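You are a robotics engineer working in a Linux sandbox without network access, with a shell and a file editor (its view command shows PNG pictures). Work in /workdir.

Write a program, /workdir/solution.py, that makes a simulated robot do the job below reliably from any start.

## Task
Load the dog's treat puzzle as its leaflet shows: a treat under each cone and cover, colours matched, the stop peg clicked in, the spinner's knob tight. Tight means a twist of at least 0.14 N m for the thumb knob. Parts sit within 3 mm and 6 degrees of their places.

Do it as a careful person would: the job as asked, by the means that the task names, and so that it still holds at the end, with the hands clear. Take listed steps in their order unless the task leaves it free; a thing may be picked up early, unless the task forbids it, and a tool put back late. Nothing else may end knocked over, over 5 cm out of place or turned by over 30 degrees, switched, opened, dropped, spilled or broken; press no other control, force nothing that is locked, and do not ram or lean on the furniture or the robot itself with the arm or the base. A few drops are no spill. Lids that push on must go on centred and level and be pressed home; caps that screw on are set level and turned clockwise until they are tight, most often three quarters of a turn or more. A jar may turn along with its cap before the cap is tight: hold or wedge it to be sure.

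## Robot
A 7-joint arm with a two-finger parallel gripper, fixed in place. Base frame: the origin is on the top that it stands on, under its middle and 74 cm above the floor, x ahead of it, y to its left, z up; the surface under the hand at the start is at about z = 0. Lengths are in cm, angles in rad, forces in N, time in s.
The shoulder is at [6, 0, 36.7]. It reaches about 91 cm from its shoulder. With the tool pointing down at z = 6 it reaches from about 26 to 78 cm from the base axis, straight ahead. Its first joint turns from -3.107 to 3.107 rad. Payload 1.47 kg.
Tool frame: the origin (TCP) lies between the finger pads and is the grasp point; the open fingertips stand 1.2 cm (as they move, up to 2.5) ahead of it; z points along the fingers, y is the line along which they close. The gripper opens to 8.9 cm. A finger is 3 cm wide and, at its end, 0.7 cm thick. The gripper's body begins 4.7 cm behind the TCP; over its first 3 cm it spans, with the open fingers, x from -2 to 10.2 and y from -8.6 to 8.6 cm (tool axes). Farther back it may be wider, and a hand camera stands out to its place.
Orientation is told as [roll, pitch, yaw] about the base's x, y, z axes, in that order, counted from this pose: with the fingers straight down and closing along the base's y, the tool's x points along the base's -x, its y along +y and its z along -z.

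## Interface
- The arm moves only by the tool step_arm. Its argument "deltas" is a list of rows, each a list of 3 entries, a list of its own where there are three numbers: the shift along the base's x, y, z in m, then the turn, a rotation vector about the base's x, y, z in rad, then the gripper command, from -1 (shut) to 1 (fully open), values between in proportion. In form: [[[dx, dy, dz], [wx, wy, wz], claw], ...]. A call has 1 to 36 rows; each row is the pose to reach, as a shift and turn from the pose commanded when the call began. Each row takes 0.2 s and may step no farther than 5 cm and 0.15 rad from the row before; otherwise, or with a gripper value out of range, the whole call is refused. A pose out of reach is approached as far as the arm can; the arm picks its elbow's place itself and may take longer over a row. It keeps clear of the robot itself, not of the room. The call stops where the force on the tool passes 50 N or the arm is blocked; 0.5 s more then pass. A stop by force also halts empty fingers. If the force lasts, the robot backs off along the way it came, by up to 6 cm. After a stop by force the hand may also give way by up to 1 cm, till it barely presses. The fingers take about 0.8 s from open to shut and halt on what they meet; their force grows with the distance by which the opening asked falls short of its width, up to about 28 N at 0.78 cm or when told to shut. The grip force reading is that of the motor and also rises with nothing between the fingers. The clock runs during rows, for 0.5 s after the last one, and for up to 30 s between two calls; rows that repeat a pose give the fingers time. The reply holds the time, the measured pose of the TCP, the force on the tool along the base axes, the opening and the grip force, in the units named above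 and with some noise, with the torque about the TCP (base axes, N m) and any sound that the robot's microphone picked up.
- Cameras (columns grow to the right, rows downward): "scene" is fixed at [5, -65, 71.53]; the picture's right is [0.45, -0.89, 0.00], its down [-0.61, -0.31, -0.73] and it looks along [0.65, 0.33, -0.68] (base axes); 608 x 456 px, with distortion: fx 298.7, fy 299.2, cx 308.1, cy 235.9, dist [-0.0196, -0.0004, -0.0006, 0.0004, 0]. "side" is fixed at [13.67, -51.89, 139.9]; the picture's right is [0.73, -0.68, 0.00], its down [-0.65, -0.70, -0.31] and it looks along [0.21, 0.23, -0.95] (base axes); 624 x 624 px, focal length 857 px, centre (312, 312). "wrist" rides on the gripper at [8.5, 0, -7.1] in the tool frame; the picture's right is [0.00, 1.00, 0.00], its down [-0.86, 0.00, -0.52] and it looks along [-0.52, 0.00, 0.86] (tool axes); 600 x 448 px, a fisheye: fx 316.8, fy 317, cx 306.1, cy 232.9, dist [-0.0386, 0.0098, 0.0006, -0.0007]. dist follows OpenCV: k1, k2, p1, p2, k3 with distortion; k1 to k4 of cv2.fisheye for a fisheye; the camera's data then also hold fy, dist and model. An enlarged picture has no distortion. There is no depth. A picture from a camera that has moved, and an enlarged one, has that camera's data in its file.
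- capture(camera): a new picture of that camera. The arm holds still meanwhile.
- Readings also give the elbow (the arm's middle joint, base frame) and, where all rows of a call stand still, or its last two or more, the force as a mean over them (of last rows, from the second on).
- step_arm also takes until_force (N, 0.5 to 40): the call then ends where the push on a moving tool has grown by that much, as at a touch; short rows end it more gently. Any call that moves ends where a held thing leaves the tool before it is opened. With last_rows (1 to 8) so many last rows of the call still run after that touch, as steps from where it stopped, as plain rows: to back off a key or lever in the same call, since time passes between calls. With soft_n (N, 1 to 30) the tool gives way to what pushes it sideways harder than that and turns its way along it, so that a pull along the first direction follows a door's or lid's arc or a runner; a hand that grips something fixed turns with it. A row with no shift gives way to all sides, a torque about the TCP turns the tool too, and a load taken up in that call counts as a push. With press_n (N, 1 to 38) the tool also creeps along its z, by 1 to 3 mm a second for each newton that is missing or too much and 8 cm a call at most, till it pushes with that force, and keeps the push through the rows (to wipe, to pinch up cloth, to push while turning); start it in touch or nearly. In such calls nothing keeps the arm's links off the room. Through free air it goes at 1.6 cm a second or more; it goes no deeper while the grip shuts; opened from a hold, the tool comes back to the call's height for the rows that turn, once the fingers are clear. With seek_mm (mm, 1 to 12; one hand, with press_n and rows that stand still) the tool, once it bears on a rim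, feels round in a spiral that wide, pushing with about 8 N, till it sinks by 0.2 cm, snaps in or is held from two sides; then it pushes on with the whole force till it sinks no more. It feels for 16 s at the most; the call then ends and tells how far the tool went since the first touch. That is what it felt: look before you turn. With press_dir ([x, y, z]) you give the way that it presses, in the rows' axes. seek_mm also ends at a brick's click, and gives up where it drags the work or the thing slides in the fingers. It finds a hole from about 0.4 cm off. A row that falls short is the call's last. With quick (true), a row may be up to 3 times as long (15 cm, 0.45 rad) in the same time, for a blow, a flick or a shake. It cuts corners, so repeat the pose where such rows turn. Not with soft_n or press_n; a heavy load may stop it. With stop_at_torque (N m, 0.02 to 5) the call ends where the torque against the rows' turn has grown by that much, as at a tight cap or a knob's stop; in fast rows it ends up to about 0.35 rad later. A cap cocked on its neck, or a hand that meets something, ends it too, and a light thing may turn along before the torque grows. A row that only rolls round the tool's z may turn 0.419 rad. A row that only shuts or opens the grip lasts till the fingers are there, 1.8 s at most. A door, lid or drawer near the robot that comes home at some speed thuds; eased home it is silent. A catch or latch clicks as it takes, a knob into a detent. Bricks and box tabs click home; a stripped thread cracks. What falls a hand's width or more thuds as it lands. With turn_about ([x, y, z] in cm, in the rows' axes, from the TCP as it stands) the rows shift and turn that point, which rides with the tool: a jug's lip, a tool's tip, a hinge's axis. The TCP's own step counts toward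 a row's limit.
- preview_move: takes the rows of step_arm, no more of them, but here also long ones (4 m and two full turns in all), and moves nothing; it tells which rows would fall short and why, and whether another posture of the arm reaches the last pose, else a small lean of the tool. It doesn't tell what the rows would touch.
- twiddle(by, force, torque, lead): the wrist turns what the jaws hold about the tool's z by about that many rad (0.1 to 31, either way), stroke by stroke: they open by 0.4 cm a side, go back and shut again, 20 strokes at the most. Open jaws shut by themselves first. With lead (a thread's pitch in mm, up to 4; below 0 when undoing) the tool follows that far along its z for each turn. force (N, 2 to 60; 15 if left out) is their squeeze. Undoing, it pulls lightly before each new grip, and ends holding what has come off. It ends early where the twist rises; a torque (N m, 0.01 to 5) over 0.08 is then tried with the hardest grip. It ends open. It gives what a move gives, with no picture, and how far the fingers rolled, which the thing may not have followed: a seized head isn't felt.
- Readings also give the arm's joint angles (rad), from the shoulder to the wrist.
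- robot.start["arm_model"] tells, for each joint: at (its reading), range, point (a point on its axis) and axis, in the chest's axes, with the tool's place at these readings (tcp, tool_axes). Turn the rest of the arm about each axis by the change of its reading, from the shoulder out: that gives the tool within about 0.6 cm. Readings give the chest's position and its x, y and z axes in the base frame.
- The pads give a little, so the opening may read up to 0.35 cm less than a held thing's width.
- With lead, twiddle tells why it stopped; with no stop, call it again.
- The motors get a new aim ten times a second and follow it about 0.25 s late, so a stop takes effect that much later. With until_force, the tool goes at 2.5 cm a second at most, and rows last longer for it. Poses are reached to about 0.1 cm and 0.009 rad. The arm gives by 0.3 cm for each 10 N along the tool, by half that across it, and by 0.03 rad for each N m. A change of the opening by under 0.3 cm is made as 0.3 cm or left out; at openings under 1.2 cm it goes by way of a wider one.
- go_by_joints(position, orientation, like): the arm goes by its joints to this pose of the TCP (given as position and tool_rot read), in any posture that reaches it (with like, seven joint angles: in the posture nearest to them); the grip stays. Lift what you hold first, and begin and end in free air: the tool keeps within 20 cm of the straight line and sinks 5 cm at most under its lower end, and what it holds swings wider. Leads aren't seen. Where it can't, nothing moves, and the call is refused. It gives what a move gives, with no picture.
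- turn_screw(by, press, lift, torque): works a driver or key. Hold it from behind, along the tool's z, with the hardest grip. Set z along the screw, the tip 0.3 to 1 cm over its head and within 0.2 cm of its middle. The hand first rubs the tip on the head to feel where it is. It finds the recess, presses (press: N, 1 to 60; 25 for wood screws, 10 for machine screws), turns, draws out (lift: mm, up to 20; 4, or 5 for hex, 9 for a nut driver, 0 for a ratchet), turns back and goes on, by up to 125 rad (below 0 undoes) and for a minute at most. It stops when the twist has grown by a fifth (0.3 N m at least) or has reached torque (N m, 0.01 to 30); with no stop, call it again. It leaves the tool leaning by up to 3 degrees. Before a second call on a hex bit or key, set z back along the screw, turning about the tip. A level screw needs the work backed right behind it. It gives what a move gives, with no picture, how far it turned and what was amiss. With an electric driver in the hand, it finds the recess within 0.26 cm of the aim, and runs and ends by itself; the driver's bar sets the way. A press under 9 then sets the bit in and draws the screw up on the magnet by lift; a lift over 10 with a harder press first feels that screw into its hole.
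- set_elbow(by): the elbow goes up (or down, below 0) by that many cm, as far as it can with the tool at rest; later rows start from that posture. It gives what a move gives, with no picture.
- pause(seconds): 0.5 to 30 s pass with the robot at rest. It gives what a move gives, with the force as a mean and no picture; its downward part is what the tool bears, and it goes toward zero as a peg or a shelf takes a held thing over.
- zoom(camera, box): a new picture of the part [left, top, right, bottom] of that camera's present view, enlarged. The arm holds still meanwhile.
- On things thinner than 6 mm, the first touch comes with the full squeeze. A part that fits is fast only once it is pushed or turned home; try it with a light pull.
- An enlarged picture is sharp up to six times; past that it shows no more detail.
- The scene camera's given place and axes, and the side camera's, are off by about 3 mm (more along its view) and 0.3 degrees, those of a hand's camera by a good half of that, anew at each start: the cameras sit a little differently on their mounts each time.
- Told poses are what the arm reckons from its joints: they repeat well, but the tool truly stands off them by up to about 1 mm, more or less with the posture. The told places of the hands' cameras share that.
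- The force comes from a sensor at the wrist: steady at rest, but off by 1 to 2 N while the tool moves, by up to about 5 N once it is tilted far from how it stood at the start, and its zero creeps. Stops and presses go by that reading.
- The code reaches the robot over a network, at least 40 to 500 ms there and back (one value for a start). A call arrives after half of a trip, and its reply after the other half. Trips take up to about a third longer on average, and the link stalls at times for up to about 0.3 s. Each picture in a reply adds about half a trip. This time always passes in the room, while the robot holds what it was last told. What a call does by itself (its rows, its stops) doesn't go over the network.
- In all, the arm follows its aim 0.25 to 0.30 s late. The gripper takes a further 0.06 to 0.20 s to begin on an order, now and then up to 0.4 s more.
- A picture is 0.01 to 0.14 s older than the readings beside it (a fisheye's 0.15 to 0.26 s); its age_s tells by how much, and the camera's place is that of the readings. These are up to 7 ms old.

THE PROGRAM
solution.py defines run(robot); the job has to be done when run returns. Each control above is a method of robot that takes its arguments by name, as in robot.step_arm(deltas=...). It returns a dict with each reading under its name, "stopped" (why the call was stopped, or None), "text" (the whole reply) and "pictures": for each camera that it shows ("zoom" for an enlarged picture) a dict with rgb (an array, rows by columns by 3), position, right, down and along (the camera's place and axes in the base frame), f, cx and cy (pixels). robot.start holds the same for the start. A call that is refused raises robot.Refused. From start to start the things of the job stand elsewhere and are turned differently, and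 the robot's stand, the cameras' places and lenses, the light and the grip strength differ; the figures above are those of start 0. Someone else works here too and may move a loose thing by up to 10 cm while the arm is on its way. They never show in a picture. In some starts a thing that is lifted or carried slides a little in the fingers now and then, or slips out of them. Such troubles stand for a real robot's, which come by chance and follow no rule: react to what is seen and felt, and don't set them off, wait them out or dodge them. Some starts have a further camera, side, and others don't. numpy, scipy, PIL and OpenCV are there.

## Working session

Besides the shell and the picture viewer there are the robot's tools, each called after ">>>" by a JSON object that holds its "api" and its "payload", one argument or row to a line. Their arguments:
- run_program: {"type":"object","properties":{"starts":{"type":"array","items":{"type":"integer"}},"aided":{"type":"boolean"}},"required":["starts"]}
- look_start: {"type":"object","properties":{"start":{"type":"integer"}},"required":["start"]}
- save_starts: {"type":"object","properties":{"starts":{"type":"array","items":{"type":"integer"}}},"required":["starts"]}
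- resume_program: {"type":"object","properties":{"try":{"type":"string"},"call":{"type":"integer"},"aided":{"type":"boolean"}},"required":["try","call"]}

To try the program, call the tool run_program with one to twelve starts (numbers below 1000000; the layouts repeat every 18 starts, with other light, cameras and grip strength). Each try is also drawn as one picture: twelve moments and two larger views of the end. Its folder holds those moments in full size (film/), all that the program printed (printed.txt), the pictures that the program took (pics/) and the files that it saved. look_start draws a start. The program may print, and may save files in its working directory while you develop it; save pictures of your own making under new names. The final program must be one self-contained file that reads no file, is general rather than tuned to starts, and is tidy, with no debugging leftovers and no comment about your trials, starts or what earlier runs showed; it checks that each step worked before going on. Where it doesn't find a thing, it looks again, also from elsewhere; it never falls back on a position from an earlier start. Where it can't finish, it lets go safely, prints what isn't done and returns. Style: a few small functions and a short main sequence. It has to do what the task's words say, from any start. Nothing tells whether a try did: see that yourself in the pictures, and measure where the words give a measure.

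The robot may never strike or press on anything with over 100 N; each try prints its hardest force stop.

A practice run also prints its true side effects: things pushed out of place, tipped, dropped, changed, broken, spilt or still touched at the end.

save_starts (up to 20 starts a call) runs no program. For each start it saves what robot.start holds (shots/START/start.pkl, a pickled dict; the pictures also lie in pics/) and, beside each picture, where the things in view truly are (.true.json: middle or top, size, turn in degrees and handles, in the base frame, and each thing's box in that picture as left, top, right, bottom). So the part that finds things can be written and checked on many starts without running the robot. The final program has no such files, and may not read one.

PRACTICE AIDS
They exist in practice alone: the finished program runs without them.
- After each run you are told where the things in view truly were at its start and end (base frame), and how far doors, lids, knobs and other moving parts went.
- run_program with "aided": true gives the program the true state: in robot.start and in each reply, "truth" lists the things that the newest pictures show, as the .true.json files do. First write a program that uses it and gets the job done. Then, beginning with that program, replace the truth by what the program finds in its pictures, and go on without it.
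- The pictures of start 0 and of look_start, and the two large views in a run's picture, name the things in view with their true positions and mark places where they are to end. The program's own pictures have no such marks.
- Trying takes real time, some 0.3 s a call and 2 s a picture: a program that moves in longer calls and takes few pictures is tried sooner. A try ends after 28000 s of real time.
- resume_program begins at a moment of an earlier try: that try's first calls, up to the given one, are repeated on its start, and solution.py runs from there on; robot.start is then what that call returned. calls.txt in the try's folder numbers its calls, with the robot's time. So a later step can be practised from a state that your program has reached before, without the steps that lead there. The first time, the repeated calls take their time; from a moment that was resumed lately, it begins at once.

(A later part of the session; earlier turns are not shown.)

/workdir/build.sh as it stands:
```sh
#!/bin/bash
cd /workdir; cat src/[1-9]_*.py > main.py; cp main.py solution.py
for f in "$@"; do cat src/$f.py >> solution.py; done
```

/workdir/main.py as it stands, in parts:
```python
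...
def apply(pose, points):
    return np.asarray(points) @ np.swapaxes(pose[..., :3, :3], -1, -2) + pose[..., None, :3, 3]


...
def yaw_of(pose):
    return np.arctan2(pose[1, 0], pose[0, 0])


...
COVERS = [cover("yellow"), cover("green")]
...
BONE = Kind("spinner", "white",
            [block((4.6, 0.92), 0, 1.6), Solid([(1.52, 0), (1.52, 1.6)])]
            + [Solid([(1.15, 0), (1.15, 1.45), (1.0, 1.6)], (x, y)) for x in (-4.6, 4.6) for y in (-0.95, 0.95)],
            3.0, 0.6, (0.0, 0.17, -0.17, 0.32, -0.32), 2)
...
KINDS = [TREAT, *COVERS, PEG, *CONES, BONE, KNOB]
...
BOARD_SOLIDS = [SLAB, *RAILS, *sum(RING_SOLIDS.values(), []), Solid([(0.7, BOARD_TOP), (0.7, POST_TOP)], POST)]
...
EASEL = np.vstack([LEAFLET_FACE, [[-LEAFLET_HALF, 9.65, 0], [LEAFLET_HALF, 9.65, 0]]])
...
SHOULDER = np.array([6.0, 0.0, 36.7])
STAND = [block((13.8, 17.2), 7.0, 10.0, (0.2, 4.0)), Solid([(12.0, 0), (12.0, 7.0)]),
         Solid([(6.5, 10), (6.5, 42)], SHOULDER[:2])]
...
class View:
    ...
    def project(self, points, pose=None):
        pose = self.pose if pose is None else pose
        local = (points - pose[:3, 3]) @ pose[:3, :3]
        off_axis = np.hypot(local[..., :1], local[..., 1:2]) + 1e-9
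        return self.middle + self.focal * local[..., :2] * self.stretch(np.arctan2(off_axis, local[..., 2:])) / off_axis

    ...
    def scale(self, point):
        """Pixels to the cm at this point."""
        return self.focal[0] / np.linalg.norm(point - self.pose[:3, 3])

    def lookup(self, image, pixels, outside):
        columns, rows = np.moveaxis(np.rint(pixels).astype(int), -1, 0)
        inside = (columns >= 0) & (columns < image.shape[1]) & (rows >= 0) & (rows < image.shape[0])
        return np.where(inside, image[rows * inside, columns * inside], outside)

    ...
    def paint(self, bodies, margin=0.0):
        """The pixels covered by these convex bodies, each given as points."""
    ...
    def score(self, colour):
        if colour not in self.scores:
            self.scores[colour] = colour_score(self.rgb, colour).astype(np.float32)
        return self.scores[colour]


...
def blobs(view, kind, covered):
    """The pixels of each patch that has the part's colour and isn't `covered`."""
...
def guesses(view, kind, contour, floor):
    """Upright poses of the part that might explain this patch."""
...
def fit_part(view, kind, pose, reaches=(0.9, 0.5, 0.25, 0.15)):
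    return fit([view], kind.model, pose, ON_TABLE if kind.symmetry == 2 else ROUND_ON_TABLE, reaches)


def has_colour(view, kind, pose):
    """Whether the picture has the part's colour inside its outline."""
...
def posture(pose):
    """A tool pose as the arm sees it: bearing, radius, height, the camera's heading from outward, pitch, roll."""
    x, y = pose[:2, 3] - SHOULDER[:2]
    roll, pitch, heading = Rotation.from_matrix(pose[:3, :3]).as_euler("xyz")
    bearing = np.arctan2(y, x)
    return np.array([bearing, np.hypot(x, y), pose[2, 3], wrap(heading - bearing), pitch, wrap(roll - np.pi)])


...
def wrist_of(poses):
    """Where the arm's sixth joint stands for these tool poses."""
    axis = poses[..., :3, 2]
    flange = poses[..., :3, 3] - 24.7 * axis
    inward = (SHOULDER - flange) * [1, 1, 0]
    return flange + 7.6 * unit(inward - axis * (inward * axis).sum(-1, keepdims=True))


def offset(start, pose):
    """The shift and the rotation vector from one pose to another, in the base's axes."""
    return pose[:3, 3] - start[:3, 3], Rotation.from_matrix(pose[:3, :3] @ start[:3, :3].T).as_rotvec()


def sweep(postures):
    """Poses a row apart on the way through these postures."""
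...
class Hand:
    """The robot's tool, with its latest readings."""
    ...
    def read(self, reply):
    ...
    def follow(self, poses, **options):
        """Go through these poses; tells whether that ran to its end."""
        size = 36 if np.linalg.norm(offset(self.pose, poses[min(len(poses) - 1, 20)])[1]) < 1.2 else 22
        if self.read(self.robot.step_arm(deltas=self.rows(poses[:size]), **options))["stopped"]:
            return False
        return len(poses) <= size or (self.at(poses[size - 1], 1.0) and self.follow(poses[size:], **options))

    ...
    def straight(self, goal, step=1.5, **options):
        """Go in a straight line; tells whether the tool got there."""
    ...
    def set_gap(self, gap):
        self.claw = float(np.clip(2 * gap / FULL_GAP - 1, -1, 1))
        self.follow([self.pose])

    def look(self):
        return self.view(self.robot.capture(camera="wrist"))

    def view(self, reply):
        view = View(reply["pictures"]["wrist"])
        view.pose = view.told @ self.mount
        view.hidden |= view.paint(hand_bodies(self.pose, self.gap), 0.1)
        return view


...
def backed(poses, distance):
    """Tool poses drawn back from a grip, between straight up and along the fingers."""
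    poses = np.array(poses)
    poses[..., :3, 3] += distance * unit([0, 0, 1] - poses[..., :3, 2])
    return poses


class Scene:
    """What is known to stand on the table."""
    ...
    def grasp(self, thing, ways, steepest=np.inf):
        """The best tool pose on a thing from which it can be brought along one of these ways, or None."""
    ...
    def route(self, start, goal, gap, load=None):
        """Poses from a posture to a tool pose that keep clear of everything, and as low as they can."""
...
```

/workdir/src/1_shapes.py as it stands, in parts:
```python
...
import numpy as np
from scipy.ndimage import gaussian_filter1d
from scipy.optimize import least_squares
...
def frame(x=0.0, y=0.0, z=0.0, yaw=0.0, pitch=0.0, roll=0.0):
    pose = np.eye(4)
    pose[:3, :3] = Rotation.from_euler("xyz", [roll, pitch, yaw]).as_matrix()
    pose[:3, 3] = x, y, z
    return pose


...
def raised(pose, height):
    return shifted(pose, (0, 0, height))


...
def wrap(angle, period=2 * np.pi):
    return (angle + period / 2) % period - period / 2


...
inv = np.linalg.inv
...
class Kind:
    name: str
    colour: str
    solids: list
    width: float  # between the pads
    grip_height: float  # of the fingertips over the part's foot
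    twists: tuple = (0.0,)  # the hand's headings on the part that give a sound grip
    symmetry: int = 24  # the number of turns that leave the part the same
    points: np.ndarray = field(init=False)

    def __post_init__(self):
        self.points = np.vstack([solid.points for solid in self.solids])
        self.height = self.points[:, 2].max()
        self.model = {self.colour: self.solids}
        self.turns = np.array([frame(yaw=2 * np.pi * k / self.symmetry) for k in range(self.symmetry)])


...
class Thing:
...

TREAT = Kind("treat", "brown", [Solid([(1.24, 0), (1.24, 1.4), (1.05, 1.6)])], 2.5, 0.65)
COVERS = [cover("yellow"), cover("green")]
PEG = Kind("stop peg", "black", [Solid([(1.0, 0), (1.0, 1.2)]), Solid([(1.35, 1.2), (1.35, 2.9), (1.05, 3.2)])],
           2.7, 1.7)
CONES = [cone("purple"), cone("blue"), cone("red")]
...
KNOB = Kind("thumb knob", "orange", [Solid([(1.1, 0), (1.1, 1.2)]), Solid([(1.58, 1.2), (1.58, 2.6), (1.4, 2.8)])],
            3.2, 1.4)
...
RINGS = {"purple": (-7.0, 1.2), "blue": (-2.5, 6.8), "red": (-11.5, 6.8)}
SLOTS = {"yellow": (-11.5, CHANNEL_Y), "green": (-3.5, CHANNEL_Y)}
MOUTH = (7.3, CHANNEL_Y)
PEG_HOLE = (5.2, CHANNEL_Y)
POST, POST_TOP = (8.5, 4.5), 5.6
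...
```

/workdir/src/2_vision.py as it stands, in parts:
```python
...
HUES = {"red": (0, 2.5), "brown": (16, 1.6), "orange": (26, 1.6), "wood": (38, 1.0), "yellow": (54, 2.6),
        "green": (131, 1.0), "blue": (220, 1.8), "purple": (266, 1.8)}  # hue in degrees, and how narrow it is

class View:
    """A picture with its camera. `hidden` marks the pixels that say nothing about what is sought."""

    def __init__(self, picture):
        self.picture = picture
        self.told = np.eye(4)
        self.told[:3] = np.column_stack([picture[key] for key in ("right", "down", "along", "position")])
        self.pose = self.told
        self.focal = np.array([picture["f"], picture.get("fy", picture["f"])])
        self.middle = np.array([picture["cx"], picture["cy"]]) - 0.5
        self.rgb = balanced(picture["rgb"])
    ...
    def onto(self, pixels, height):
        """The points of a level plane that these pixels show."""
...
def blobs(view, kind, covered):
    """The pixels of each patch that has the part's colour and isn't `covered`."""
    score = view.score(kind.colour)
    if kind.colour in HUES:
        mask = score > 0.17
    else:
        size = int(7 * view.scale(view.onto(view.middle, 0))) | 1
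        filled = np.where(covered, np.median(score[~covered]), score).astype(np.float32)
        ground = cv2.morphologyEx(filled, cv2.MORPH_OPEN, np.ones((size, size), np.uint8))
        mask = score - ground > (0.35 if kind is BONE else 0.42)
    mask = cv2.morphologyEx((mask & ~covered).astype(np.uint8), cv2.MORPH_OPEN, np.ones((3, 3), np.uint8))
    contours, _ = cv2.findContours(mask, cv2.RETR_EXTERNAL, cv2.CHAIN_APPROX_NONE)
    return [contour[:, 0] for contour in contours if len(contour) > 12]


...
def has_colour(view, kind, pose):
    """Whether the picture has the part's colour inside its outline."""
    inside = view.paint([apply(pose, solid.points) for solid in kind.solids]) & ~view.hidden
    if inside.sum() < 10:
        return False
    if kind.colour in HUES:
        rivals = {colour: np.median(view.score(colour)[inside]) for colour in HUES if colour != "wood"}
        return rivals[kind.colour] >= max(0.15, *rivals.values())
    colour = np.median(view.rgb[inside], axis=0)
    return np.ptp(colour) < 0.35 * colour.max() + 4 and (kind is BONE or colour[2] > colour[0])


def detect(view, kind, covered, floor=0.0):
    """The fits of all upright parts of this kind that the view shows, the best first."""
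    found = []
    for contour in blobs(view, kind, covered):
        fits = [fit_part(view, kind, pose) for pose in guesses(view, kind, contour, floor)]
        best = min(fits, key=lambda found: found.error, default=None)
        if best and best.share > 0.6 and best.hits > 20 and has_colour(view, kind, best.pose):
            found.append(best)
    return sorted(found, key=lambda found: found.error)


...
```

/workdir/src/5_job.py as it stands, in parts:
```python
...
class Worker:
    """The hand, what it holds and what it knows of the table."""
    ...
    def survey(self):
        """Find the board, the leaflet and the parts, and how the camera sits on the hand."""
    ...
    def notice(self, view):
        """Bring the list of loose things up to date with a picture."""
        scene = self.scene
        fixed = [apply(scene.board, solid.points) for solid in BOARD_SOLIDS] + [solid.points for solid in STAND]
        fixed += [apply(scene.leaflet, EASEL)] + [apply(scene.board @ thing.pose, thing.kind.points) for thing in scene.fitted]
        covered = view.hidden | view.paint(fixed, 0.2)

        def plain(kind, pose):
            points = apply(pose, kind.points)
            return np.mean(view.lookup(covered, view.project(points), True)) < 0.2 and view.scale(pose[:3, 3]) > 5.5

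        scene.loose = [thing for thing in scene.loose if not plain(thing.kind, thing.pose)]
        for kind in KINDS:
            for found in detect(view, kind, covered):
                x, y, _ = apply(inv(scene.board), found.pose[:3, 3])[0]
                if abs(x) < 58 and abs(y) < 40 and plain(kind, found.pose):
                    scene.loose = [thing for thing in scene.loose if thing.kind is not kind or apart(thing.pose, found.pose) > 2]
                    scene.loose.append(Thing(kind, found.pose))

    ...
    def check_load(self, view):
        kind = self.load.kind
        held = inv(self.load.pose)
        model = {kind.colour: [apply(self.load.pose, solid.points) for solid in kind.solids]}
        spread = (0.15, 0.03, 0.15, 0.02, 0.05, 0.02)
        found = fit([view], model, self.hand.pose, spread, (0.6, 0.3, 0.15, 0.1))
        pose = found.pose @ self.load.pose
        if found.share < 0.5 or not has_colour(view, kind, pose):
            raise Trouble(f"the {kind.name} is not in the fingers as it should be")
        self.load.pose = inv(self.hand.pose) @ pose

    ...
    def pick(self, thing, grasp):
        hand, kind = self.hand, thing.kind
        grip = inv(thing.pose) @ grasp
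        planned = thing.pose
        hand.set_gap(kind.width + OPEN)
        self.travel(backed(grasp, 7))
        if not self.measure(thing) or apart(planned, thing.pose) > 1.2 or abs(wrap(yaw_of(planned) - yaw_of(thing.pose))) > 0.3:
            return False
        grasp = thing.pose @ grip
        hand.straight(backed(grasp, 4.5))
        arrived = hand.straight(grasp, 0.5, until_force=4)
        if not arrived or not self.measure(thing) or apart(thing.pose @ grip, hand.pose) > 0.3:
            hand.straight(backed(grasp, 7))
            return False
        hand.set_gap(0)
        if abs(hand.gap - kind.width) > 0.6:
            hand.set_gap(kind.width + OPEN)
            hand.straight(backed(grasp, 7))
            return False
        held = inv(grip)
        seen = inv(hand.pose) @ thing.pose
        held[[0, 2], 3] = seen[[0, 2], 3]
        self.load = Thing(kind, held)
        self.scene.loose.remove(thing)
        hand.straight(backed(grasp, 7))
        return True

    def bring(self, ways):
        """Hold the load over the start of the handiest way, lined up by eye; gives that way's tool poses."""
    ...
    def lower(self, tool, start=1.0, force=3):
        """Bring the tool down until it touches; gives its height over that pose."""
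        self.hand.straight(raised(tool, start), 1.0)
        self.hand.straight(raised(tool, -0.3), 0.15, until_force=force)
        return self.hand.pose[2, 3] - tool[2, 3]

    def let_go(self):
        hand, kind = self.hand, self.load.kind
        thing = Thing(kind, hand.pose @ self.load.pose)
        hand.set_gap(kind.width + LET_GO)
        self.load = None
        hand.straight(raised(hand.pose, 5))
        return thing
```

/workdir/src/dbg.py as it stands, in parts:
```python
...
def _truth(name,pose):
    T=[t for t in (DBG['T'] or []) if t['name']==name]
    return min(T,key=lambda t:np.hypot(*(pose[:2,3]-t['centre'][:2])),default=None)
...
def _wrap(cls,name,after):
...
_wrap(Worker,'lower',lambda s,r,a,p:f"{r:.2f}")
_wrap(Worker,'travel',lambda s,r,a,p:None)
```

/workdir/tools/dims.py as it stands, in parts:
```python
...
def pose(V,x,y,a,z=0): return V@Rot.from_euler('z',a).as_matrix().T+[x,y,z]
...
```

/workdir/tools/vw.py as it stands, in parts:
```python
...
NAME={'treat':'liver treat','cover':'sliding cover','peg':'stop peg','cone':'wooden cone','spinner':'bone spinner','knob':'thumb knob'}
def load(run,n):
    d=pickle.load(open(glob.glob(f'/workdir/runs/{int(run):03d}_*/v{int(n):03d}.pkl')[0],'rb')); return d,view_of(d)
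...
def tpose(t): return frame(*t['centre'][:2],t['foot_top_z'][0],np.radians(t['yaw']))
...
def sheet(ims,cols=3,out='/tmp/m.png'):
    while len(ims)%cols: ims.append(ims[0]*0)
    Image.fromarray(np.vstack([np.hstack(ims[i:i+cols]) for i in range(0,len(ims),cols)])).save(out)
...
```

```bash
cd /workdir; ls runs/012_start0/ | head -30 | tr '\n' ' '; python3 - <<'EOF'
import sys; sys.path[:0]=['tools']
from vw import *
ims=[]
for n in (4,6,8,12):
    d,v=load(12,n); ims.append(v.picture['rgb']); print(posture(d['tool']).round(2))
sheet(ims,2)
EOF
```

```text
calls.txt film film.png pics printed.txt solution.py v004.pkl v006.pkl v008.pkl v010.pkl v012.pkl v014.pkl v025.pkl v029.pkl v032.pkl v036.pkl v040.pkl v043.pkl v047.pkl v051.pkl v054.pkl v058.pkl v062.pkl v065.pkl v069.pkl v073.pkl v076.pkl [-0.31 44.21 31.52  0.   -0.53  0.  ]
[-5.200e-01  6.828e+01  3.158e+01  1.000e-02 -5.200e-01 -0.000e+00]
[ 0.13 29.57 31.32 -0.   -0.26  0.  ]
[-0.37 42.1  14.44  0.   -0.53 -0.  ]
```

View /tmp/m.png

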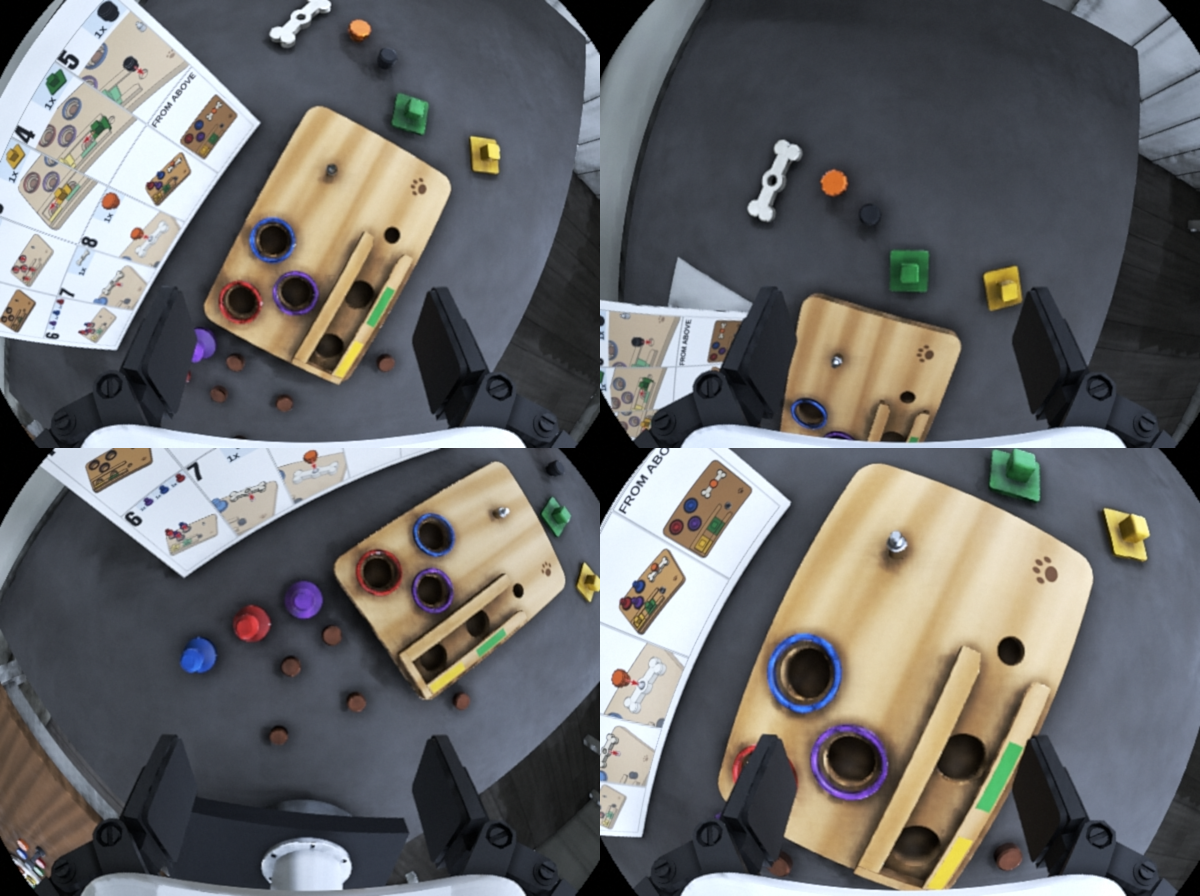

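```bash
cd /workdir && cat > /tmp/d.py <<'EOF'
import sys; sys.path[:0]=['/workdir/tools']
from vw import *
np.set_printoptions(precision=2,suppress=True,linewidth=170)
D,_=load(12,25)
for n in (4,6,8):
    d,v=load(12,n)
    cov=v.hidden|v.paint([apply(D['board'],s.points) for s in BOARD_SOLIDS]+[s.points for s in STAND]+[apply(D['leaflet'],EASEL)],.2)
    for k in (COVERS[0],BONE):
        for c in blobs(v,k,cov):
            for g in guesses(v,k,c,0):
                f=fit_part(v,k,g); print(n,k.name,c.mean(0),f.pose[:2,3],f.hits,round(f.share,2),round(f.error,3),has_colour(v,k,f.pose),np.mean(v.lookup(cov,v.project(apply(f.pose,k.points)),True)),v.scale(f.pose[:3,3]))
    for k in KINDS:
        t=[t for t in d['truth'] if t['name']==NAME[k.name.split()[-1]]]
        if n==6 and t:
          for t in t:
            m=v.paint([apply(tpose(t),s.points) for s in k.solids]); 
            if m.sum(): c=np.median(v.rgb[m],axis=0); print('   ',t['name'],c,cv2.cvtColor(c[None,None].astype(np.float32),cv2.COLOR_RGB2HSV)[0,0])
EOF
OMP_NUM_THREADS=1 python3 /tmp/d.py | awk '!s[$0]++'
```

```text
4 yellow cover [484.   154.84] [ 54.09 -43.73] 109 0.76 0.117 True 0.0 6.18967736521056
4 yellow cover [484.   154.84] [ 54.18 -43.69] 138 0.94 0.075 True 0.0 6.192319225557709
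4 spinner [235.33 358.32] [35.63  1.7 ] 23 0.21 0.244 True 0.1337719298245614 6.64035130562166
4 spinner [592.88 182.75] [ 44.11 -70.03] 36 0.41 0.212 True 0.3530701754385965 4.522967898014571
4 spinner [590.9  123.44] [ 53.34 -76.78] 30 0.42 0.21 True 0.41885964912280704 4.216135536934632
4 spinner [322.37  16.23] [ 83.43 -26.5 ] 28 0.23 0.244 True 0.05263157894736842 5.878401090655738
6 yellow cover [401.91 286.64] [ 54.29 -43.48] 121 1.0 0.062 False 0.125 7.052923611977699
6 yellow cover [401.91 286.64] [ 54.47 -43.66] 105 0.87 0.074 False 0.125 7.0573709770255695
6 spinner [ 10.08 240.82] [93.82 14.33] 34 0.27 0.243 True 0.015350877192982455 4.508326159949615
6 spinner [185.14 181.21] [ 81.51 -24.53] 31 0.22 0.243 True 0.0 6.973707630596852
    sliding cover [163.84 128.17  46.64] [ 41.74   0.72 163.84]
    sliding cover [46.69 95.6  53.4 ] [128.23   0.51  95.6 ]
    stop peg [41.04 42.99 46.42] [218.26   0.12  46.42]
    bone spinner [214.21 208.96 193.16] [ 45.03   0.1  214.21]
    thumb knob [226.67 111.73  42.99] [ 22.46   0.81 226.67]
8 yellow cover [587.66 134.18] [ 53.99 -44.12] 102 0.79 0.104 True 0.0625 4.9196625349309056
8 yellow cover [587.66 134.18] [ 54.13 -44.04] 129 0.98 0.09 True 0.0625 4.921797594876685
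8 spinner [592.09 354.62] [  8.   -71.44] 15 0.2 0.25 True 0.06359649122807018 3.429167335704577
8 spinner [592.36 296.3 ] [ 23.24 -62.07] 43 0.63 0.172 True 0.4298245614035088 3.958741297068993
8 spinner [ 34.61 270.9 ] [15.25 55.38] 73 0.57 0.188 True 0.0 4.520913406307043
8 spinner [317.76 198.51] [34.61  2.55] 26 0.16 0.255 True 0.0 7.726662973324581
8 spinner [591.63 132.96] [ 53.97 -43.38] 22 0.18 0.261 True 0.0 4.962909895149089
```

```bash
cd /workdir && cat > /tmp/d.py <<'EOF'
import sys; sys.path[:0]=['/workdir/tools']
from vw import *
np.set_printoptions(precision=2,suppress=True,linewidth=170)
D,_=load(12,25)
d,v=load(12,6)
cov=v.hidden|v.paint([apply(D['board'],s.points) for s in BOARD_SOLIDS]+[s.points for s in STAND]+[apply(D['leaflet'],EASEL)],.2)
im=v.picture['rgb'].copy(); im[cov]=im[cov]//2+np.array([60,0,60],np.uint8)
for c in blobs(v,BONE,cov):
    im[c[:,1],c[:,0]]=(0,255,0)
    for g in guesses(v,BONE,c,0): print(g[:2,3],np.degrees(yaw_of(g)))
sc=v.score('white'); print(sc.min(),sc.max())
sheet([im,np.repeat(np.clip((sc-1.5)*140,0,255).astype(np.uint8)[...,None],3,2)],2)
EOF
OMP_NUM_THREADS=1 python3 /tmp/d.py
```

```text
[94.75 16.06] 146.09324264526367
[ 81.24 -24.59] 124.86201095581055
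0.79743975 3.302835
```

View /tmp/m.png

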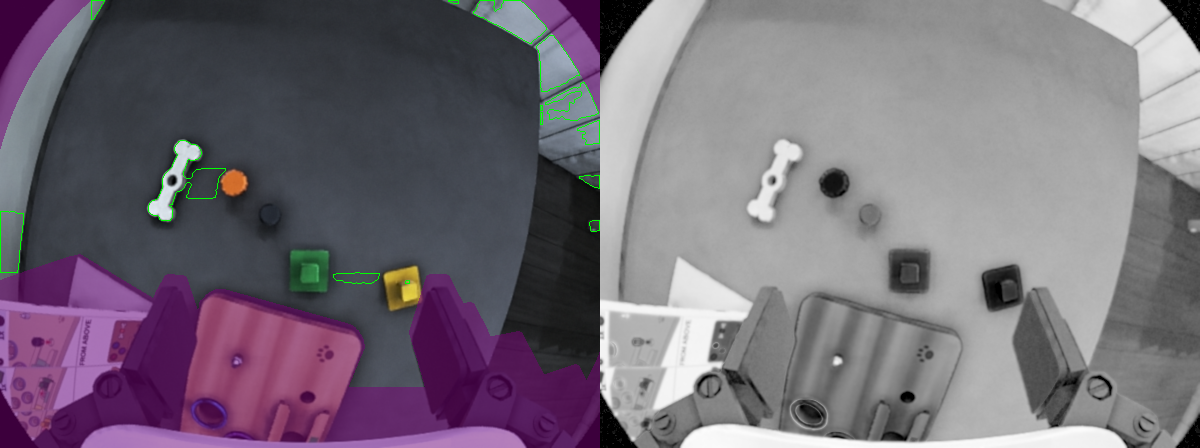

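```bash
cd /workdir && python3 - <<'EOF'
s=open('src/2_vision.py').read()
a=s.index("        size = int(7 * view.scale"); b=s.index("    mask = cv2.morphologyEx((mask & ~covered)")
s=s[:a]+'''        coarse = np.where(covered, np.median(score[~covered]), score)[4::8, 4::8].astype(np.float32)
        ground = median_filter(coarse, int(1.5 * view.scale(view.onto(view.middle, 0))) | 1)
        mask = score - cv2.resize(ground, score.shape[::-1]) > 0.3
'''+s[b:]
a=s.index("    if kind.colour in HUES:\n        rivals"); b=s.index("def detect(")
s=s[:a]+'''    colour = np.median(view.rgb[inside], axis=0)
    hue, saturation, _ = cv2.cvtColor(colour[None, None], cv2.COLOR_RGB2HSV)[0, 0]
    hues, saturations = SHADES[kind.colour]
    return (hue - hues[0]) % 360 <= hues[1] - hues[0] and saturations[0] <= saturation <= saturations[1]


'''+s[b:]
s=s.replace('''

class View:''','''SHADES = {"red": ((-25, 11), (0.45, 1)), "brown": ((-15, 32), (0.15, 0.66)), "orange": ((12, 36), (0.62, 1)),
          "yellow": ((36, 72), (0.5, 1)), "green": ((95, 165), (0.3, 1)), "blue": ((195, 240), (0.4, 1)),
          "purple": ((245, 300), (0.3, 1)), "white": ((0, 360), (0, 0.3)), "black": ((0, 360), (0, 0.4))}


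class View:''',1)
open('src/2_vision.py','w').write(s)
s=open('src/1_shapes.py').read()
s=s.replace("import gaussian_filter1d","import gaussian_filter1d, median_filter")
s=s.replace("    symmetry: int = 24  # the number of turns that leave the part the same\n","    symmetry: int = 24  # the number of turns that leave the part the same\n    squeeze: float = 1.0  # how far under its width the fingers are told to close\n")
s=s.replace("2.5, 0.65)","2.5, 0.65, squeeze=0.3)")
open('src/1_shapes.py','w').write(s)
s=open('src/5_job.py').read()
s=s.replace("hand.set_gap(0)\n","hand.set_gap(kind.width - kind.squeeze)\n").replace("if abs(hand.gap - kind.width) > 0.6:","if abs(hand.gap - kind.width) > 0.5 or hand.reply[\"grasp_force\"] < 1.5:")
s=s.replace("[solid.points for solid in STAND]","[STAND[0].points]")
s=s.replace("spread = (0.15, 0.03, 0.15, 0.02, 0.05, 0.02)","spread = (0.003, 0.01, 0.01, 0.002, 0.005, 0.01)")
open('src/5_job.py','w').write(s)
EOF
cat > src/x_job.py <<'EOF'

def show(w,thing):
    w.hand.look(); t=_truth(NAME[thing.kind.name.split()[-1]],thing.pose); b=_truth('puzzle board',thing.pose)
    B=frame(*b['centre'][:2],0,np.radians(b['yaw'])); print('   RESULT',thing.kind.name,apply(inv(B),t['centre'])[0],wrap(t['yaw']-b['yaw'],180),t['tilt'],t['foot_top_z'],'board',b['centre'],b['yaw'])
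def fetch(w,kind,stops,steep=9):
    s=w.scene; th=[t for t in s.loose if t.kind is kind][0]
    ways=np.array(stops)[None]@kind.turns[:,None]
    g=s.grasp(th,s.board@ways,steep)
    if g is None:
        rests=s.rests(th); assert w.pick(th,s.grasp(th,rests))
        tools=w.bring(inv(s.board)@rests); w.lower(tools[0]); th=w.let_go(); th.pose=frame(*th.pose[:2,3],2.8,yaw_of(th.pose)); s.loose.append(th); show(w,th)
        g=s.grasp(th,s.board@ways,steep)
    assert w.pick(th,g)
    return w.bring(ways)
def done(w,stop):
    th=w.let_go(); show(w,th); w.scene.fitted.append(Thing(th.kind,stop))
def run(robot):
    w=Worker(robot); w.survey(); s=w.scene; h=w.hand
    for x,y,z in [(*v,4.1) for v in SLOTS.values()]+[(*v,3.8) for v in RINGS.values()]:
        tools=fetch(w,TREAT,[frame(x,y,z)]); h.straight(tools[0],.5,until_force=4); show(w,w.let_go())
    for k in COVERS:
        stops=[frame(*MOUTH,2.8),frame(*SLOTS[k.colour],2.8)]; tools=fetch(w,k,stops)
        dz=w.lower(tools[0]); h.straight(raised(tools[0],dz+.12)); print('slide',h.straight(raised(tools[1],dz+.12),.5,until_force=8),offset(h.pose,tools[1])[0],h.reply['contact_force']); done(w,stops[1])
    stops=[frame(*PEG_HOLE,1.6)]; tools=fetch(w,PEG,stops); w.lower(tools[0],2)
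    for f in (8,15,25,38):
        h.follow([h.pose]*8,press_n=f,press_dir=[0,0,-1]); print('press',f,offset(h.pose,tools[0])[0],h.reply['contact_force'])
    done(w,stops[0])
    for k in CONES:
        stops=[frame(*RINGS[k.colour],2.8)]; tools=fetch(w,k,stops); w.lower(tools[0],1.4); done(w,stops[0])
    stops=[frame(*POST,2.8)]; tools=fetch(w,BONE,stops); w.lower(tools[0],3.3); done(w,stops[0])
    stops=[frame(*POST,4.4)]; tools=fetch(w,KNOB,stops,0); w.lower(tools[0],2)
    for i in range(3):
        h.read(robot.twiddle(by=31,lead=1.25,torque=.17)); print('twiddled',offset(h.pose,tools[0])[0],h.reply['stopped']); h.look()
        if h.reply['stopped']: break
    done(w,stops[0])
EOF
./build.sh dbg x_job
```

```text
(no output)
```

>>> {"api": "run_program", "payload": {
  "starts": [0],
  "aided": true
}}

```text
start 0: the program crashed; ended at 156 s after 86 calls; force stops 0; side effects: none; picture: runs/013_start0/film.png
truly, at the start (base frame, cm): puzzle board middle [48.7, -16.6, 2.8], turned -46.0 degrees; liver treat middle [30.3, -19.6, 0.8], turned -22.0 degrees; liver treat middle [28.5, -3.8, 0.8], turned -25.0 degrees; liver treat middle [22.3, 5.9, 0.8], turned 1.0 degrees; liver treat middle [36.8, 0.7, 0.8], turned 63.0 degrees; liver treat middle [32.2, 5.4, 0.8], turned 131.0 degrees; wooden cone middle [37.1, 11.0, 2.6], turned -55.0 degrees; wooden cone middle [32.3, 17.6, 2.6], turned -78.0 degrees; wooden cone middle [40.8, 4.8, 2.6], turned -50.0 degrees; sliding cover middle [54.6, -43.7, 1.7], turned -18.0 degrees; sliding cover middle [63.3, -33.7, 1.7], turned -31.0 degrees; bone spinner middle [83.3, -23.4, 0.8], turned -54.0 degrees; stop peg middle [72.2, -33.1, 1.6], turned -61.0 degrees; thumb knob middle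 [78.1, -31.0, 1.4], turned -77.0 degrees; puzzle leaflet middle [62.8, 9.8, 13.3], turned -53.0 degrees
truly, at the end (base frame, cm): puzzle board middle [48.7, -16.6, 2.8], turned -46.0 degrees; liver treat middle [45.5, -3.7, 1.7], turned 22.0 degrees; liver treat middle [36.1, -12.1, 1.7], turned 26.0 degrees; liver treat middle [52.1, -10.0, 1.7], turned -29.0 degrees; liver treat middle [44.8, -10.9, 1.7], turned 22.0 degrees; liver treat middle [42.0, -18.3, 1.7], turned 169.0 degrees; wooden cone middle [37.1, 11.0, 2.6], turned -55.0 degrees; wooden cone middle [32.3, 17.6, 2.6], turned -78.0 degrees; wooden cone middle [40.8, 4.8, 2.6], turned -50.0 degrees; sliding cover middle [54.6, -43.7, 1.7], turned -18.0 degrees; sliding cover middle [63.3, -33.7, 1.7], turned -31.0 degrees; bone spinner middle [83.3, -23.4, 0.8], turned -54.0 degrees; stop peg middle [72.2, -33.1, 1.6], turned -61.0 degrees; thumb knob middle [78.1, -31.0, 1.4], turned -77.0 degrees; puzzle leaflet middle [62.8, 9.8, 13.3], turned -53.0 degrees
[7.8, 9.4]
[52] check_board: (n485 s0.97 e0.038) err [-0.17 -0.11] 0.2
   RESULT treat [-6.81  1.15  1.7 ] 68.0 0 [0.9, 2.5] board [48.7, -16.6, 2.8] -46.0
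[59] measure: treat True (n67 s0.92 e0.034) err [-0.12 -0.04  0.  ] tilt=0 foot_top_z=[0.0, 1.6]
[62] measure: treat True (n63 s0.89 e0.059) err [-0.38 -0.1   0.  ] tilt=0 foot_top_z=[0.0, 1.6]
[64] pick: treat True gap 2.4 r17 psi 0.0 lean -22 t=117.9
[66] check_load: (n17 s0.52 e0.156) moved [-0. -0. -0.] [ 0.01 -0.06 -0.09] err [-0.42  0.01 -0.03] tilt=0 foot_top_z=[7.8, 9.4]
[66] check_board: (n390 s0.94 e0.044) err [-0.19 -0.12] 0.1
   RESULT treat [-2.39  7.03  1.7 ] 17.0 0 [0.9, 2.5] board [48.7, -16.6, 2.8] -46.0
[73] measure: treat True (n71 s1.00 e0.025) err [-0.14  0.05  0.  ] tilt=0 foot_top_z=[0.0, 1.6]
[76] measure: treat True (n73 s1.00 e0.033) err [-0.11  0.07  0.  ] tilt=0 foot_top_z=[0.0, 1.6]
[78] pick: treat True gap 2.4 r31 psi -0.1 lean -0 t=141.6
[80] check_load: (n24 s0.73 e0.130) moved [0.03 0.   0.01] [-0.01  0.49  0.01] err [-0.14 -0.07 -0.03] tilt=1 foot_top_z=[7.8, 9.3]
[80] check_board: (n492 s0.90 e0.060) err [-0.23 -0.11] 0.0
   RESULT treat [-11.5    6.66   1.7 ] 68.0 0 [0.9, 2.5] board [48.7, -16.6, 2.8] -46.0
[86]   > out of reach, approached as far as the arm can: row 12 (row 12: the arm is stretched; short by 0.3 cm and 0.0 rad) F [0.1, 0.0, 0.0] M [-0.01, 0.01, 0.0]
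[86] travel TROUBLE the arm did not get to its goal (n492 s0.90 e0.060)
[86] pick TROUBLE the arm did not get to its goal (n492 s0.90 e0.060)
Traceback (most recent call last):
  File "solution.py", line 1041, in run
    stops=[frame(*MOUTH,2.8),frame(*SLOTS[k.colour],2.8)]; tools=fetch(w,k,stops)
                                                                 ~~~~~^^^^^^^^^^^
  File "solution.py", line 1032, in fetch
    assert w.pick(th,g)
           ~~~~~~^^^^^^
  File "solution.py", line 980, in g
    try: r=f(self,*a,**k)
           ~^^^^^^^^^^^^^
  File "solution.py", line 907, in pick
    self.travel(backed(grasp, 7))
    ~~~~~~~~~~~^^^^^^^^^^^^^^^^^^
  File "solution.py", line 980, in g
    try: r=f(self,*a,**k)
           ~^^^^^^^^^^^^^
  File "solution.py", line 808, in travel
    raise Trouble("the arm did not get to its goal")
<run_path>.Trouble: the arm did not get to its goal
```

```bash
cd /workdir && head -32 runs/013_start0/printed.txt | cut -c1-150; tail -4 runs/013_start0/calls.txt | cut -c1-400
```

```text
[14] survey: mount [ 0.09 -0.18 -0.03] [ 0.06 -0.02 -0.  ] board err [-0.16 -0.02] 0.2 leaflet [62.48  9.78] -53
    yellow cover [ 54.46 -43.67] err [-0.14  0.03 -0.03] yaw -0.1 tilt=0 foot_top_z=[0.0, 3.4]
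    green cover [ 63.15 -33.75] err [-0.15 -0.05 -0.02] yaw 0.8 tilt=0 foot_top_z=[0.0, 3.4]
    stop peg [ 72.05 -33.02] err [-0.15  0.08 -0.  ] tilt=0 foot_top_z=[0.0, 3.2]
    spinner [ 83.26 -23.46] err [-0.04 -0.06 -0.  ] yaw -0.9 tilt=0 foot_top_z=[0.0, 1.6]
    treat [28.26 -3.95] err [-0.24 -0.15  0.  ] tilt=0 foot_top_z=[0.0, 1.6]
    treat [32.11  5.27] err [-0.09 -0.13  0.  ] tilt=0 foot_top_z=[0.0, 1.6]
    treat [36.73  0.59] err [-0.07 -0.11  0.  ] tilt=0 foot_top_z=[0.0, 1.6]
    treat [22.05  5.91] err [-0.25  0.01  0.  ] tilt=0 foot_top_z=[0.0, 1.6]
    treat [ 29.96 -20.23] err [-0.34 -0.63  0.  ] tilt=0 foot_top_z=[0.0, 1.6]
    purple cone [40.92  4.64] err [ 0.12 -0.16  0.  ] tilt=0 foot_top_z=[0.0, 5.2]
    blue cone [32.15 17.5 ] err [-0.15 -0.1  -0.  ] tilt=0 foot_top_z=[0.0, 5.2]
    red cone [37.13 10.84] err [ 0.03 -0.16 -0.  ] tilt=0 foot_top_z=[0.0, 5.2]
[17] measure: treat True (n71 s1.00 e0.028) err [-0.21 -0.05  0.  ] tilt=0 foot_top_z=[0.0, 1.6]
[20] measure: treat True (n62 s0.87 e0.056) err [-0.29 -0.02  0.  ] tilt=0 foot_top_z=[0.0, 1.6]
[22] pick: treat True gap 2.43 r23 psi 0.1 lean -15 t=50.0
[24] check_load: (n24 s0.73 e0.110) moved [-0.01  0.01 -0.  ] [-0.03 -0.2   0.14] err [-0.24 -0.27  0.  ] tilt=0 foot_top_z=[8.1, 9.7]
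[24] check_board: (n317 s0.91 e0.053) err [-0.17 -0.11] 0.0
   RESULT treat [-11.99  -5.94   1.7 ] 72.0 0 [0.9, 2.5] board [48.7, -16.6, 2.8] -46.0
[31] measure: treat True (n71 s1.00 e0.029) err [-0.14 -0.1   0.  ] tilt=0 foot_top_z=[0.0, 1.6]
[34] measure: treat True (n63 s0.88 e0.056) err [-0.26 -0.11  0.  ] tilt=0 foot_top_z=[0.0, 1.6]
[36] pick: treat True gap 2.37 r27 psi -0.1 lean -8 t=71.8
[38] check_load: (n17 s0.53 e0.159) moved [-0.03 -0.   -0.01] [ 0.01 -0.53 -0.01] err [-0.2  -0.22  0.02] tilt=0 foot_top_z=[8.1, 9.7]
[38] check_board: (n376 s0.97 e0.033) err [-0.15 -0.05] 0.3
   RESULT treat [-3.43 -6.    1.7 ] 35.0 0 [0.9, 2.5] board [48.7, -16.6, 2.8] -46.0
[45] measure: treat True (n67 s0.94 e0.038) err [-0.13 -0.04  0.  ] tilt=0 foot_top_z=[0.0, 1.6]
[48] measure: treat True (n67 s0.92 e0.054) err [-0.2  -0.08  0.  ] tilt=0 foot_top_z=[0.0, 1.6]
[50] pick: treat True gap 2.4 r31 psi 0.4 lean -0 t=94.9
[52] check_load: (n17 s0.53 e0.159) moved [-0.02 -0.   -0.01] [ 0.   -0.4   0.02] err [-0.23 -0.05  0.05] tilt=0 foot_top_z=[7.8, 9.4]
[52] check_board: (n485 s0.97 e0.038) err [-0.17 -0.11] 0.2
   RESULT treat [-6.81  1.15  1.7 ] 68.0 0 [0.9, 2.5] board [48.7, -16.6, 2.8] -46.0
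[59] measure: treat True (n67 s0.92 e0.034) err [-0.12 -0.04  0.  ] tilt=0 foot_top_z=[0.0, 1.6]
83 150.5 s step_arm
84 150.8 s capture
85 152.1 s step_arm
86 155.5 s step_arm
```

```bash
cd /workdir && cat >> tools/vw.py <<'EOF'
def scene_of(d):
    s=Scene(); s.board=d['board']; s.leaflet=d['leaflet']; s.loose=[Thing(KINDS[k],p) for k,p in d['loose']]; s.fitted=[Thing(KINDS[k],p) for k,p in d['fitted']]; return s
np.set_printoptions(precision=2,suppress=True,linewidth=170)
EOF
cat > /tmp/d.py <<'EOF'
import sys; sys.path[:0]=['/workdir/tools']
from vw import *
d,v=load(13,84); s=scene_of(d); th=[t for t in s.loose if t.kind is COVERS[0]][0]
ways=np.array([frame(*MOUTH,2.8),frame(*SLOTS['yellow'],2.8)])[None]@th.kind.turns[:,None]
g=s.grasp(th,s.board@ways)
for p in s.route(posture(d['tool']),backed(g,7),4.2): print(posture(p),np.linalg.norm(wrist_of(p)-SHOULDER).round(1))
EOF
python3 /tmp/d.py
```

```text
[-0.13 41.06 11.89  0.09  0.01  0.  ] 33.7
[-0.17 42.57 11.86  0.11  0.01  0.  ] 35.2
[-0.21 44.08 11.83  0.13  0.01  0.  ] 36.7
[-0.24 45.59 11.8   0.15  0.01  0.  ] 38.2
[-0.28 47.1  11.77  0.17  0.01  0.  ] 39.7
[-0.32 48.61 11.73  0.19  0.01  0.  ] 41.2
[-0.36 50.13 11.7   0.21  0.01  0.  ] 42.7
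[-0.39 51.64 11.67  0.23  0.    0.  ] 44.2
[-0.43 53.15 11.64  0.25  0.    0.  ] 45.6
[-0.47 54.66 11.61  0.27  0.    0.  ] 47.1
[-0.51 56.17 11.58  0.3   0.    0.  ] 48.6
[-0.55 57.68 11.55  0.32  0.    0.  ] 50.1
[-0.58 59.19 11.52  0.34  0.    0.  ] 51.6
[-0.62 60.7  11.49  0.36  0.    0.  ] 53.1
[-0.66 62.21 11.46  0.38  0.    0.  ] 54.6
[-0.7  63.72 11.43  0.4   0.    0.  ] 56.1
[-0.73 65.23 11.4   0.42  0.    0.  ] 57.6
[-0.73 65.23 11.4   0.42  0.    0.  ] 57.6
[-0.73 65.23 11.4   0.42  0.    0.  ] 57.6
```

```bash
cd /workdir && python3 - <<'EOF'
s=open('src/dbg.py').read()
s=s.replace("_wrap(Worker,'travel',lambda s,r,a,p:None)","_wrap(Worker,'travel',lambda s,r,a,p:f\"{s.hand.posture} q {np.array(s.hand.reply['joint angles'])} elbow {s.hand.reply['elbow']}\")")
open('src/dbg.py','w').write(s)
EOF
cp src/x_job.py /tmp/x_job.py; cat > src/x_t.py <<'EOF'

def run(robot):
    h=Hand(robot); print(robot.start['arm_model']['range'])
    def go(*ps):
        h.follow(sweep([h.posture]+[np.array(p,float) for p in ps])); print(np.array(ps[-1]),np.array(h.reply['joint angles']),h.reply['elbow'])
    up=h.posture.copy(); up[2]=35
    go(up,[.2,42,35,0,-.5,0]); go([.3,35,12,0,0,0])
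    for r,lean in ((27,8),(23,15),(17,22),(15,30)):
        L=np.radians(lean)
        go([.35,r+1,10,0,L,0]); go([.35,r,4,0,L,0]); go([.35,r+1,10,0,L,0]); go([-.3,40,14,0,L,0]); go([-.3,40,14,1,L,0]);go([-.1,41,12,0,0,0]); go([.3,35,12,0,0,0]); print()
EOF
./build.sh dbg x_t
```

```text
(no output)
```

>>> {"api": "run_program", "payload": {
  "starts": [0],
  "aided": true
}}

```text
start 0: the program ran to its end; ended at 68 s after 31 calls; force stops 0; side effects: none; picture: runs/014_start0/film.png
truly, at the start (base frame, cm): puzzle board middle [48.7, -16.6, 2.8], turned -46.0 degrees; liver treat middle [30.3, -19.6, 0.8], turned -22.0 degrees; liver treat middle [28.5, -3.8, 0.8], turned -25.0 degrees; liver treat middle [22.3, 5.9, 0.8], turned 1.0 degrees; liver treat middle [36.8, 0.7, 0.8], turned 63.0 degrees; liver treat middle [32.2, 5.4, 0.8], turned 131.0 degrees; wooden cone middle [37.1, 11.0, 2.6], turned -55.0 degrees; wooden cone middle [32.3, 17.6, 2.6], turned -78.0 degrees; wooden cone middle [40.8, 4.8, 2.6], turned -50.0 degrees; sliding cover middle [54.6, -43.7, 1.7], turned -18.0 degrees; sliding cover middle [63.3, -33.7, 1.7], turned -31.0 degrees; bone spinner middle [83.3, -23.4, 0.8], turned -54.0 degrees; stop peg middle [72.2, -33.1, 1.6], turned -61.0 degrees; thumb knob middle [78.1, -31.0, 1.4], turned -77.0 degrees; puzzle leaflet middle [62.8, 9.8, 13.3], turned -53.0 degrees
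truly, at the end (base frame, cm): puzzle board middle [48.7, -16.6, 2.8], turned -46.0 degrees; liver treat middle [30.3, -19.6, 0.8], turned -22.0 degrees; liver treat middle [28.5, -3.8, 0.8], turned -25.0 degrees; liver treat middle [22.3, 5.9, 0.8], turned 1.0 degrees; liver treat middle [36.8, 0.7, 0.8], turned 63.0 degrees; liver treat middle [32.2, 5.4, 0.8], turned 131.0 degrees; wooden cone middle [37.1, 11.0, 2.6], turned -55.0 degrees; wooden cone middle [32.3, 17.6, 2.6], turned -78.0 degrees; wooden cone middle [40.8, 4.8, 2.6], turned -50.0 degrees; sliding cover middle [54.6, -43.7, 1.7], turned -18.0 degrees; sliding cover middle [63.3, -33.7, 1.7], turned -31.0 degrees; bone spinner middle [83.3, -23.4, 0.8], turned -54.0 degrees; stop peg middle [72.2, -33.1, 1.6], turned -61.0 degrees; thumb knob middle [78.1, -31.0, 1.4], turned -77.0 degrees; puzzle leaflet middle [62.8, 9.8, 13.3], turned -53.0 degrees
.3  40.   14.    0.    0.14  0.  ] [ 0.13  0.23 -0.43  2.37  0.15  0.72 -0.12] [17.48, -0.7, 64.09]
[-0.3  40.   14.    1.    0.14  0.  ] [ 0.08  0.18 -0.34  2.44 -0.1   0.61 -0.87] [16.3, -0.89, 64.6]
[-0.1 41.  12.   0.   0.   0. ] [ 0.22  0.23 -0.3   2.47  0.16  0.45 -0.12] [17.68, 1.0, 64.1]
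[ 0.3 35.  12.   0.   0.   0. ] [ 0.45  0.07 -0.14  2.69  0.01  0.38 -0.01] [12.9, 2.52, 65.5]

[ 0.35 24.   10.    0.    0.26  0.  ] [ 0.46 -0.   -0.11  2.83  0.    0.57 -0.  ] [10.8, 1.81, 65.99]
[ 0.35 23.    4.    0.    0.26  0.  ] [ 0.52  0.27 -0.13  2.82  0.15  0.32 -0.11] [17.42, 5.7, 63.6]
[ 0.35 24.   10.    0.    0.26  0.  ] [ 0.55 -0.01 -0.2   2.83 -0.01  0.57  0.02] [10.71, 1.7, 65.98]
[-0.3  40.   14.    0.    0.26  0.  ] [ 0.15  0.31 -0.46  2.25  0.18  0.89 -0.14] [19.71, -0.3, 63.11]
[-0.3  40.   14.    1.    0.26  0.  ] [ 0.16  0.24 -0.38  2.36 -0.17  0.73 -0.77] [17.81, -0.01, 64.08]
[-0.1 41.  12.   0.   0.   0. ] [ 0.25  0.24 -0.33  2.46  0.17  0.46 -0.12] [17.8, 1.31, 63.99]
[ 0.3 35.  12.   0.   0.   0. ] [ 0.47  0.07 -0.17  2.69  0.03  0.38 -0.03] [12.89, 2.5, 65.6]

[ 0.35 18.   10.    0.    0.38  0.  ] [ 0.48 -0.08 -0.13  2.93 -0.02  0.67  0.02] [8.81, 0.72, 66.29]
[ 0.35 17.    4.    0.    0.38  0.  ] [ 0.56  0.24 -0.16  2.92  0.14  0.37 -0.1 ] [16.48, 5.6, 64.01]
[ 0.35 18.   10.    0.    0.38  0.  ] [ 0.57 -0.08 -0.23  2.93 -0.04  0.68  0.03] [8.9, 0.41, 66.29]
[-0.3  40.   14.    0.    0.38  0.  ] [ 0.15  0.41 -0.47  2.12  0.2   1.06 -0.15] [22.09, -0.01, 61.81]
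[-0.3  40.   14.    1.    0.38  0.  ] [ 0.26  0.3  -0.43  2.28 -0.22  0.85 -0.7 ] [19.48, 1.29, 63.21]
[-0.1 41.  12.   0.   0.   0. ] [ 0.3   0.24 -0.38  2.47  0.19  0.45 -0.13] [17.7, 1.61, 63.99]
[ 0.3 35.  12.   0.   0.   0. ] [ 0.53  0.07 -0.21  2.68  0.03  0.39 -0.02] [12.91, 2.69, 65.49]

[ 0.35 16.   10.    0.    0.52  0.  ] [ 0.52 -0.01 -0.18  2.88  0.    0.8   0.  ] [10.7, 1.6, 66.1]
[ 0.35 15.    4.    0.    0.52  0.  ] [ 0.58  0.28 -0.18  2.86  0.14  0.53 -0.1 ] [17.5, 6.48, 63.4]
[ 0.35 16.   10.    0.    0.52  0.  ] [ 0.59 -0.01 -0.25  2.88 -0.01  0.8   0.  ] [10.67, 1.61, 66.1]
[-0.3  40.   14.    0.    0.52  0.  ] [ 0.16  0.53 -0.5   1.97  0.23  1.24 -0.18] [24.91, 0.4, 59.71]
[-0.3  40.   14.    1.    0.52  0.  ] [ 0.29  0.39 -0.42  2.19 -0.27  0.98 -0.63] [21.5, 2.49, 62.01]
[-0.1 41.  12.   0.   0.   0. ] [ 0.29  0.23 -0.38  2.47  0.19  0.46 -0.14] [17.6, 1.5, 64.1]
[ 0.3 35.  12.   0.   0.   0. ] [ 0.52  0.08 -0.21  2.68  0.04  0.38 -0.03] [12.91, 2.7, 65.5]
```

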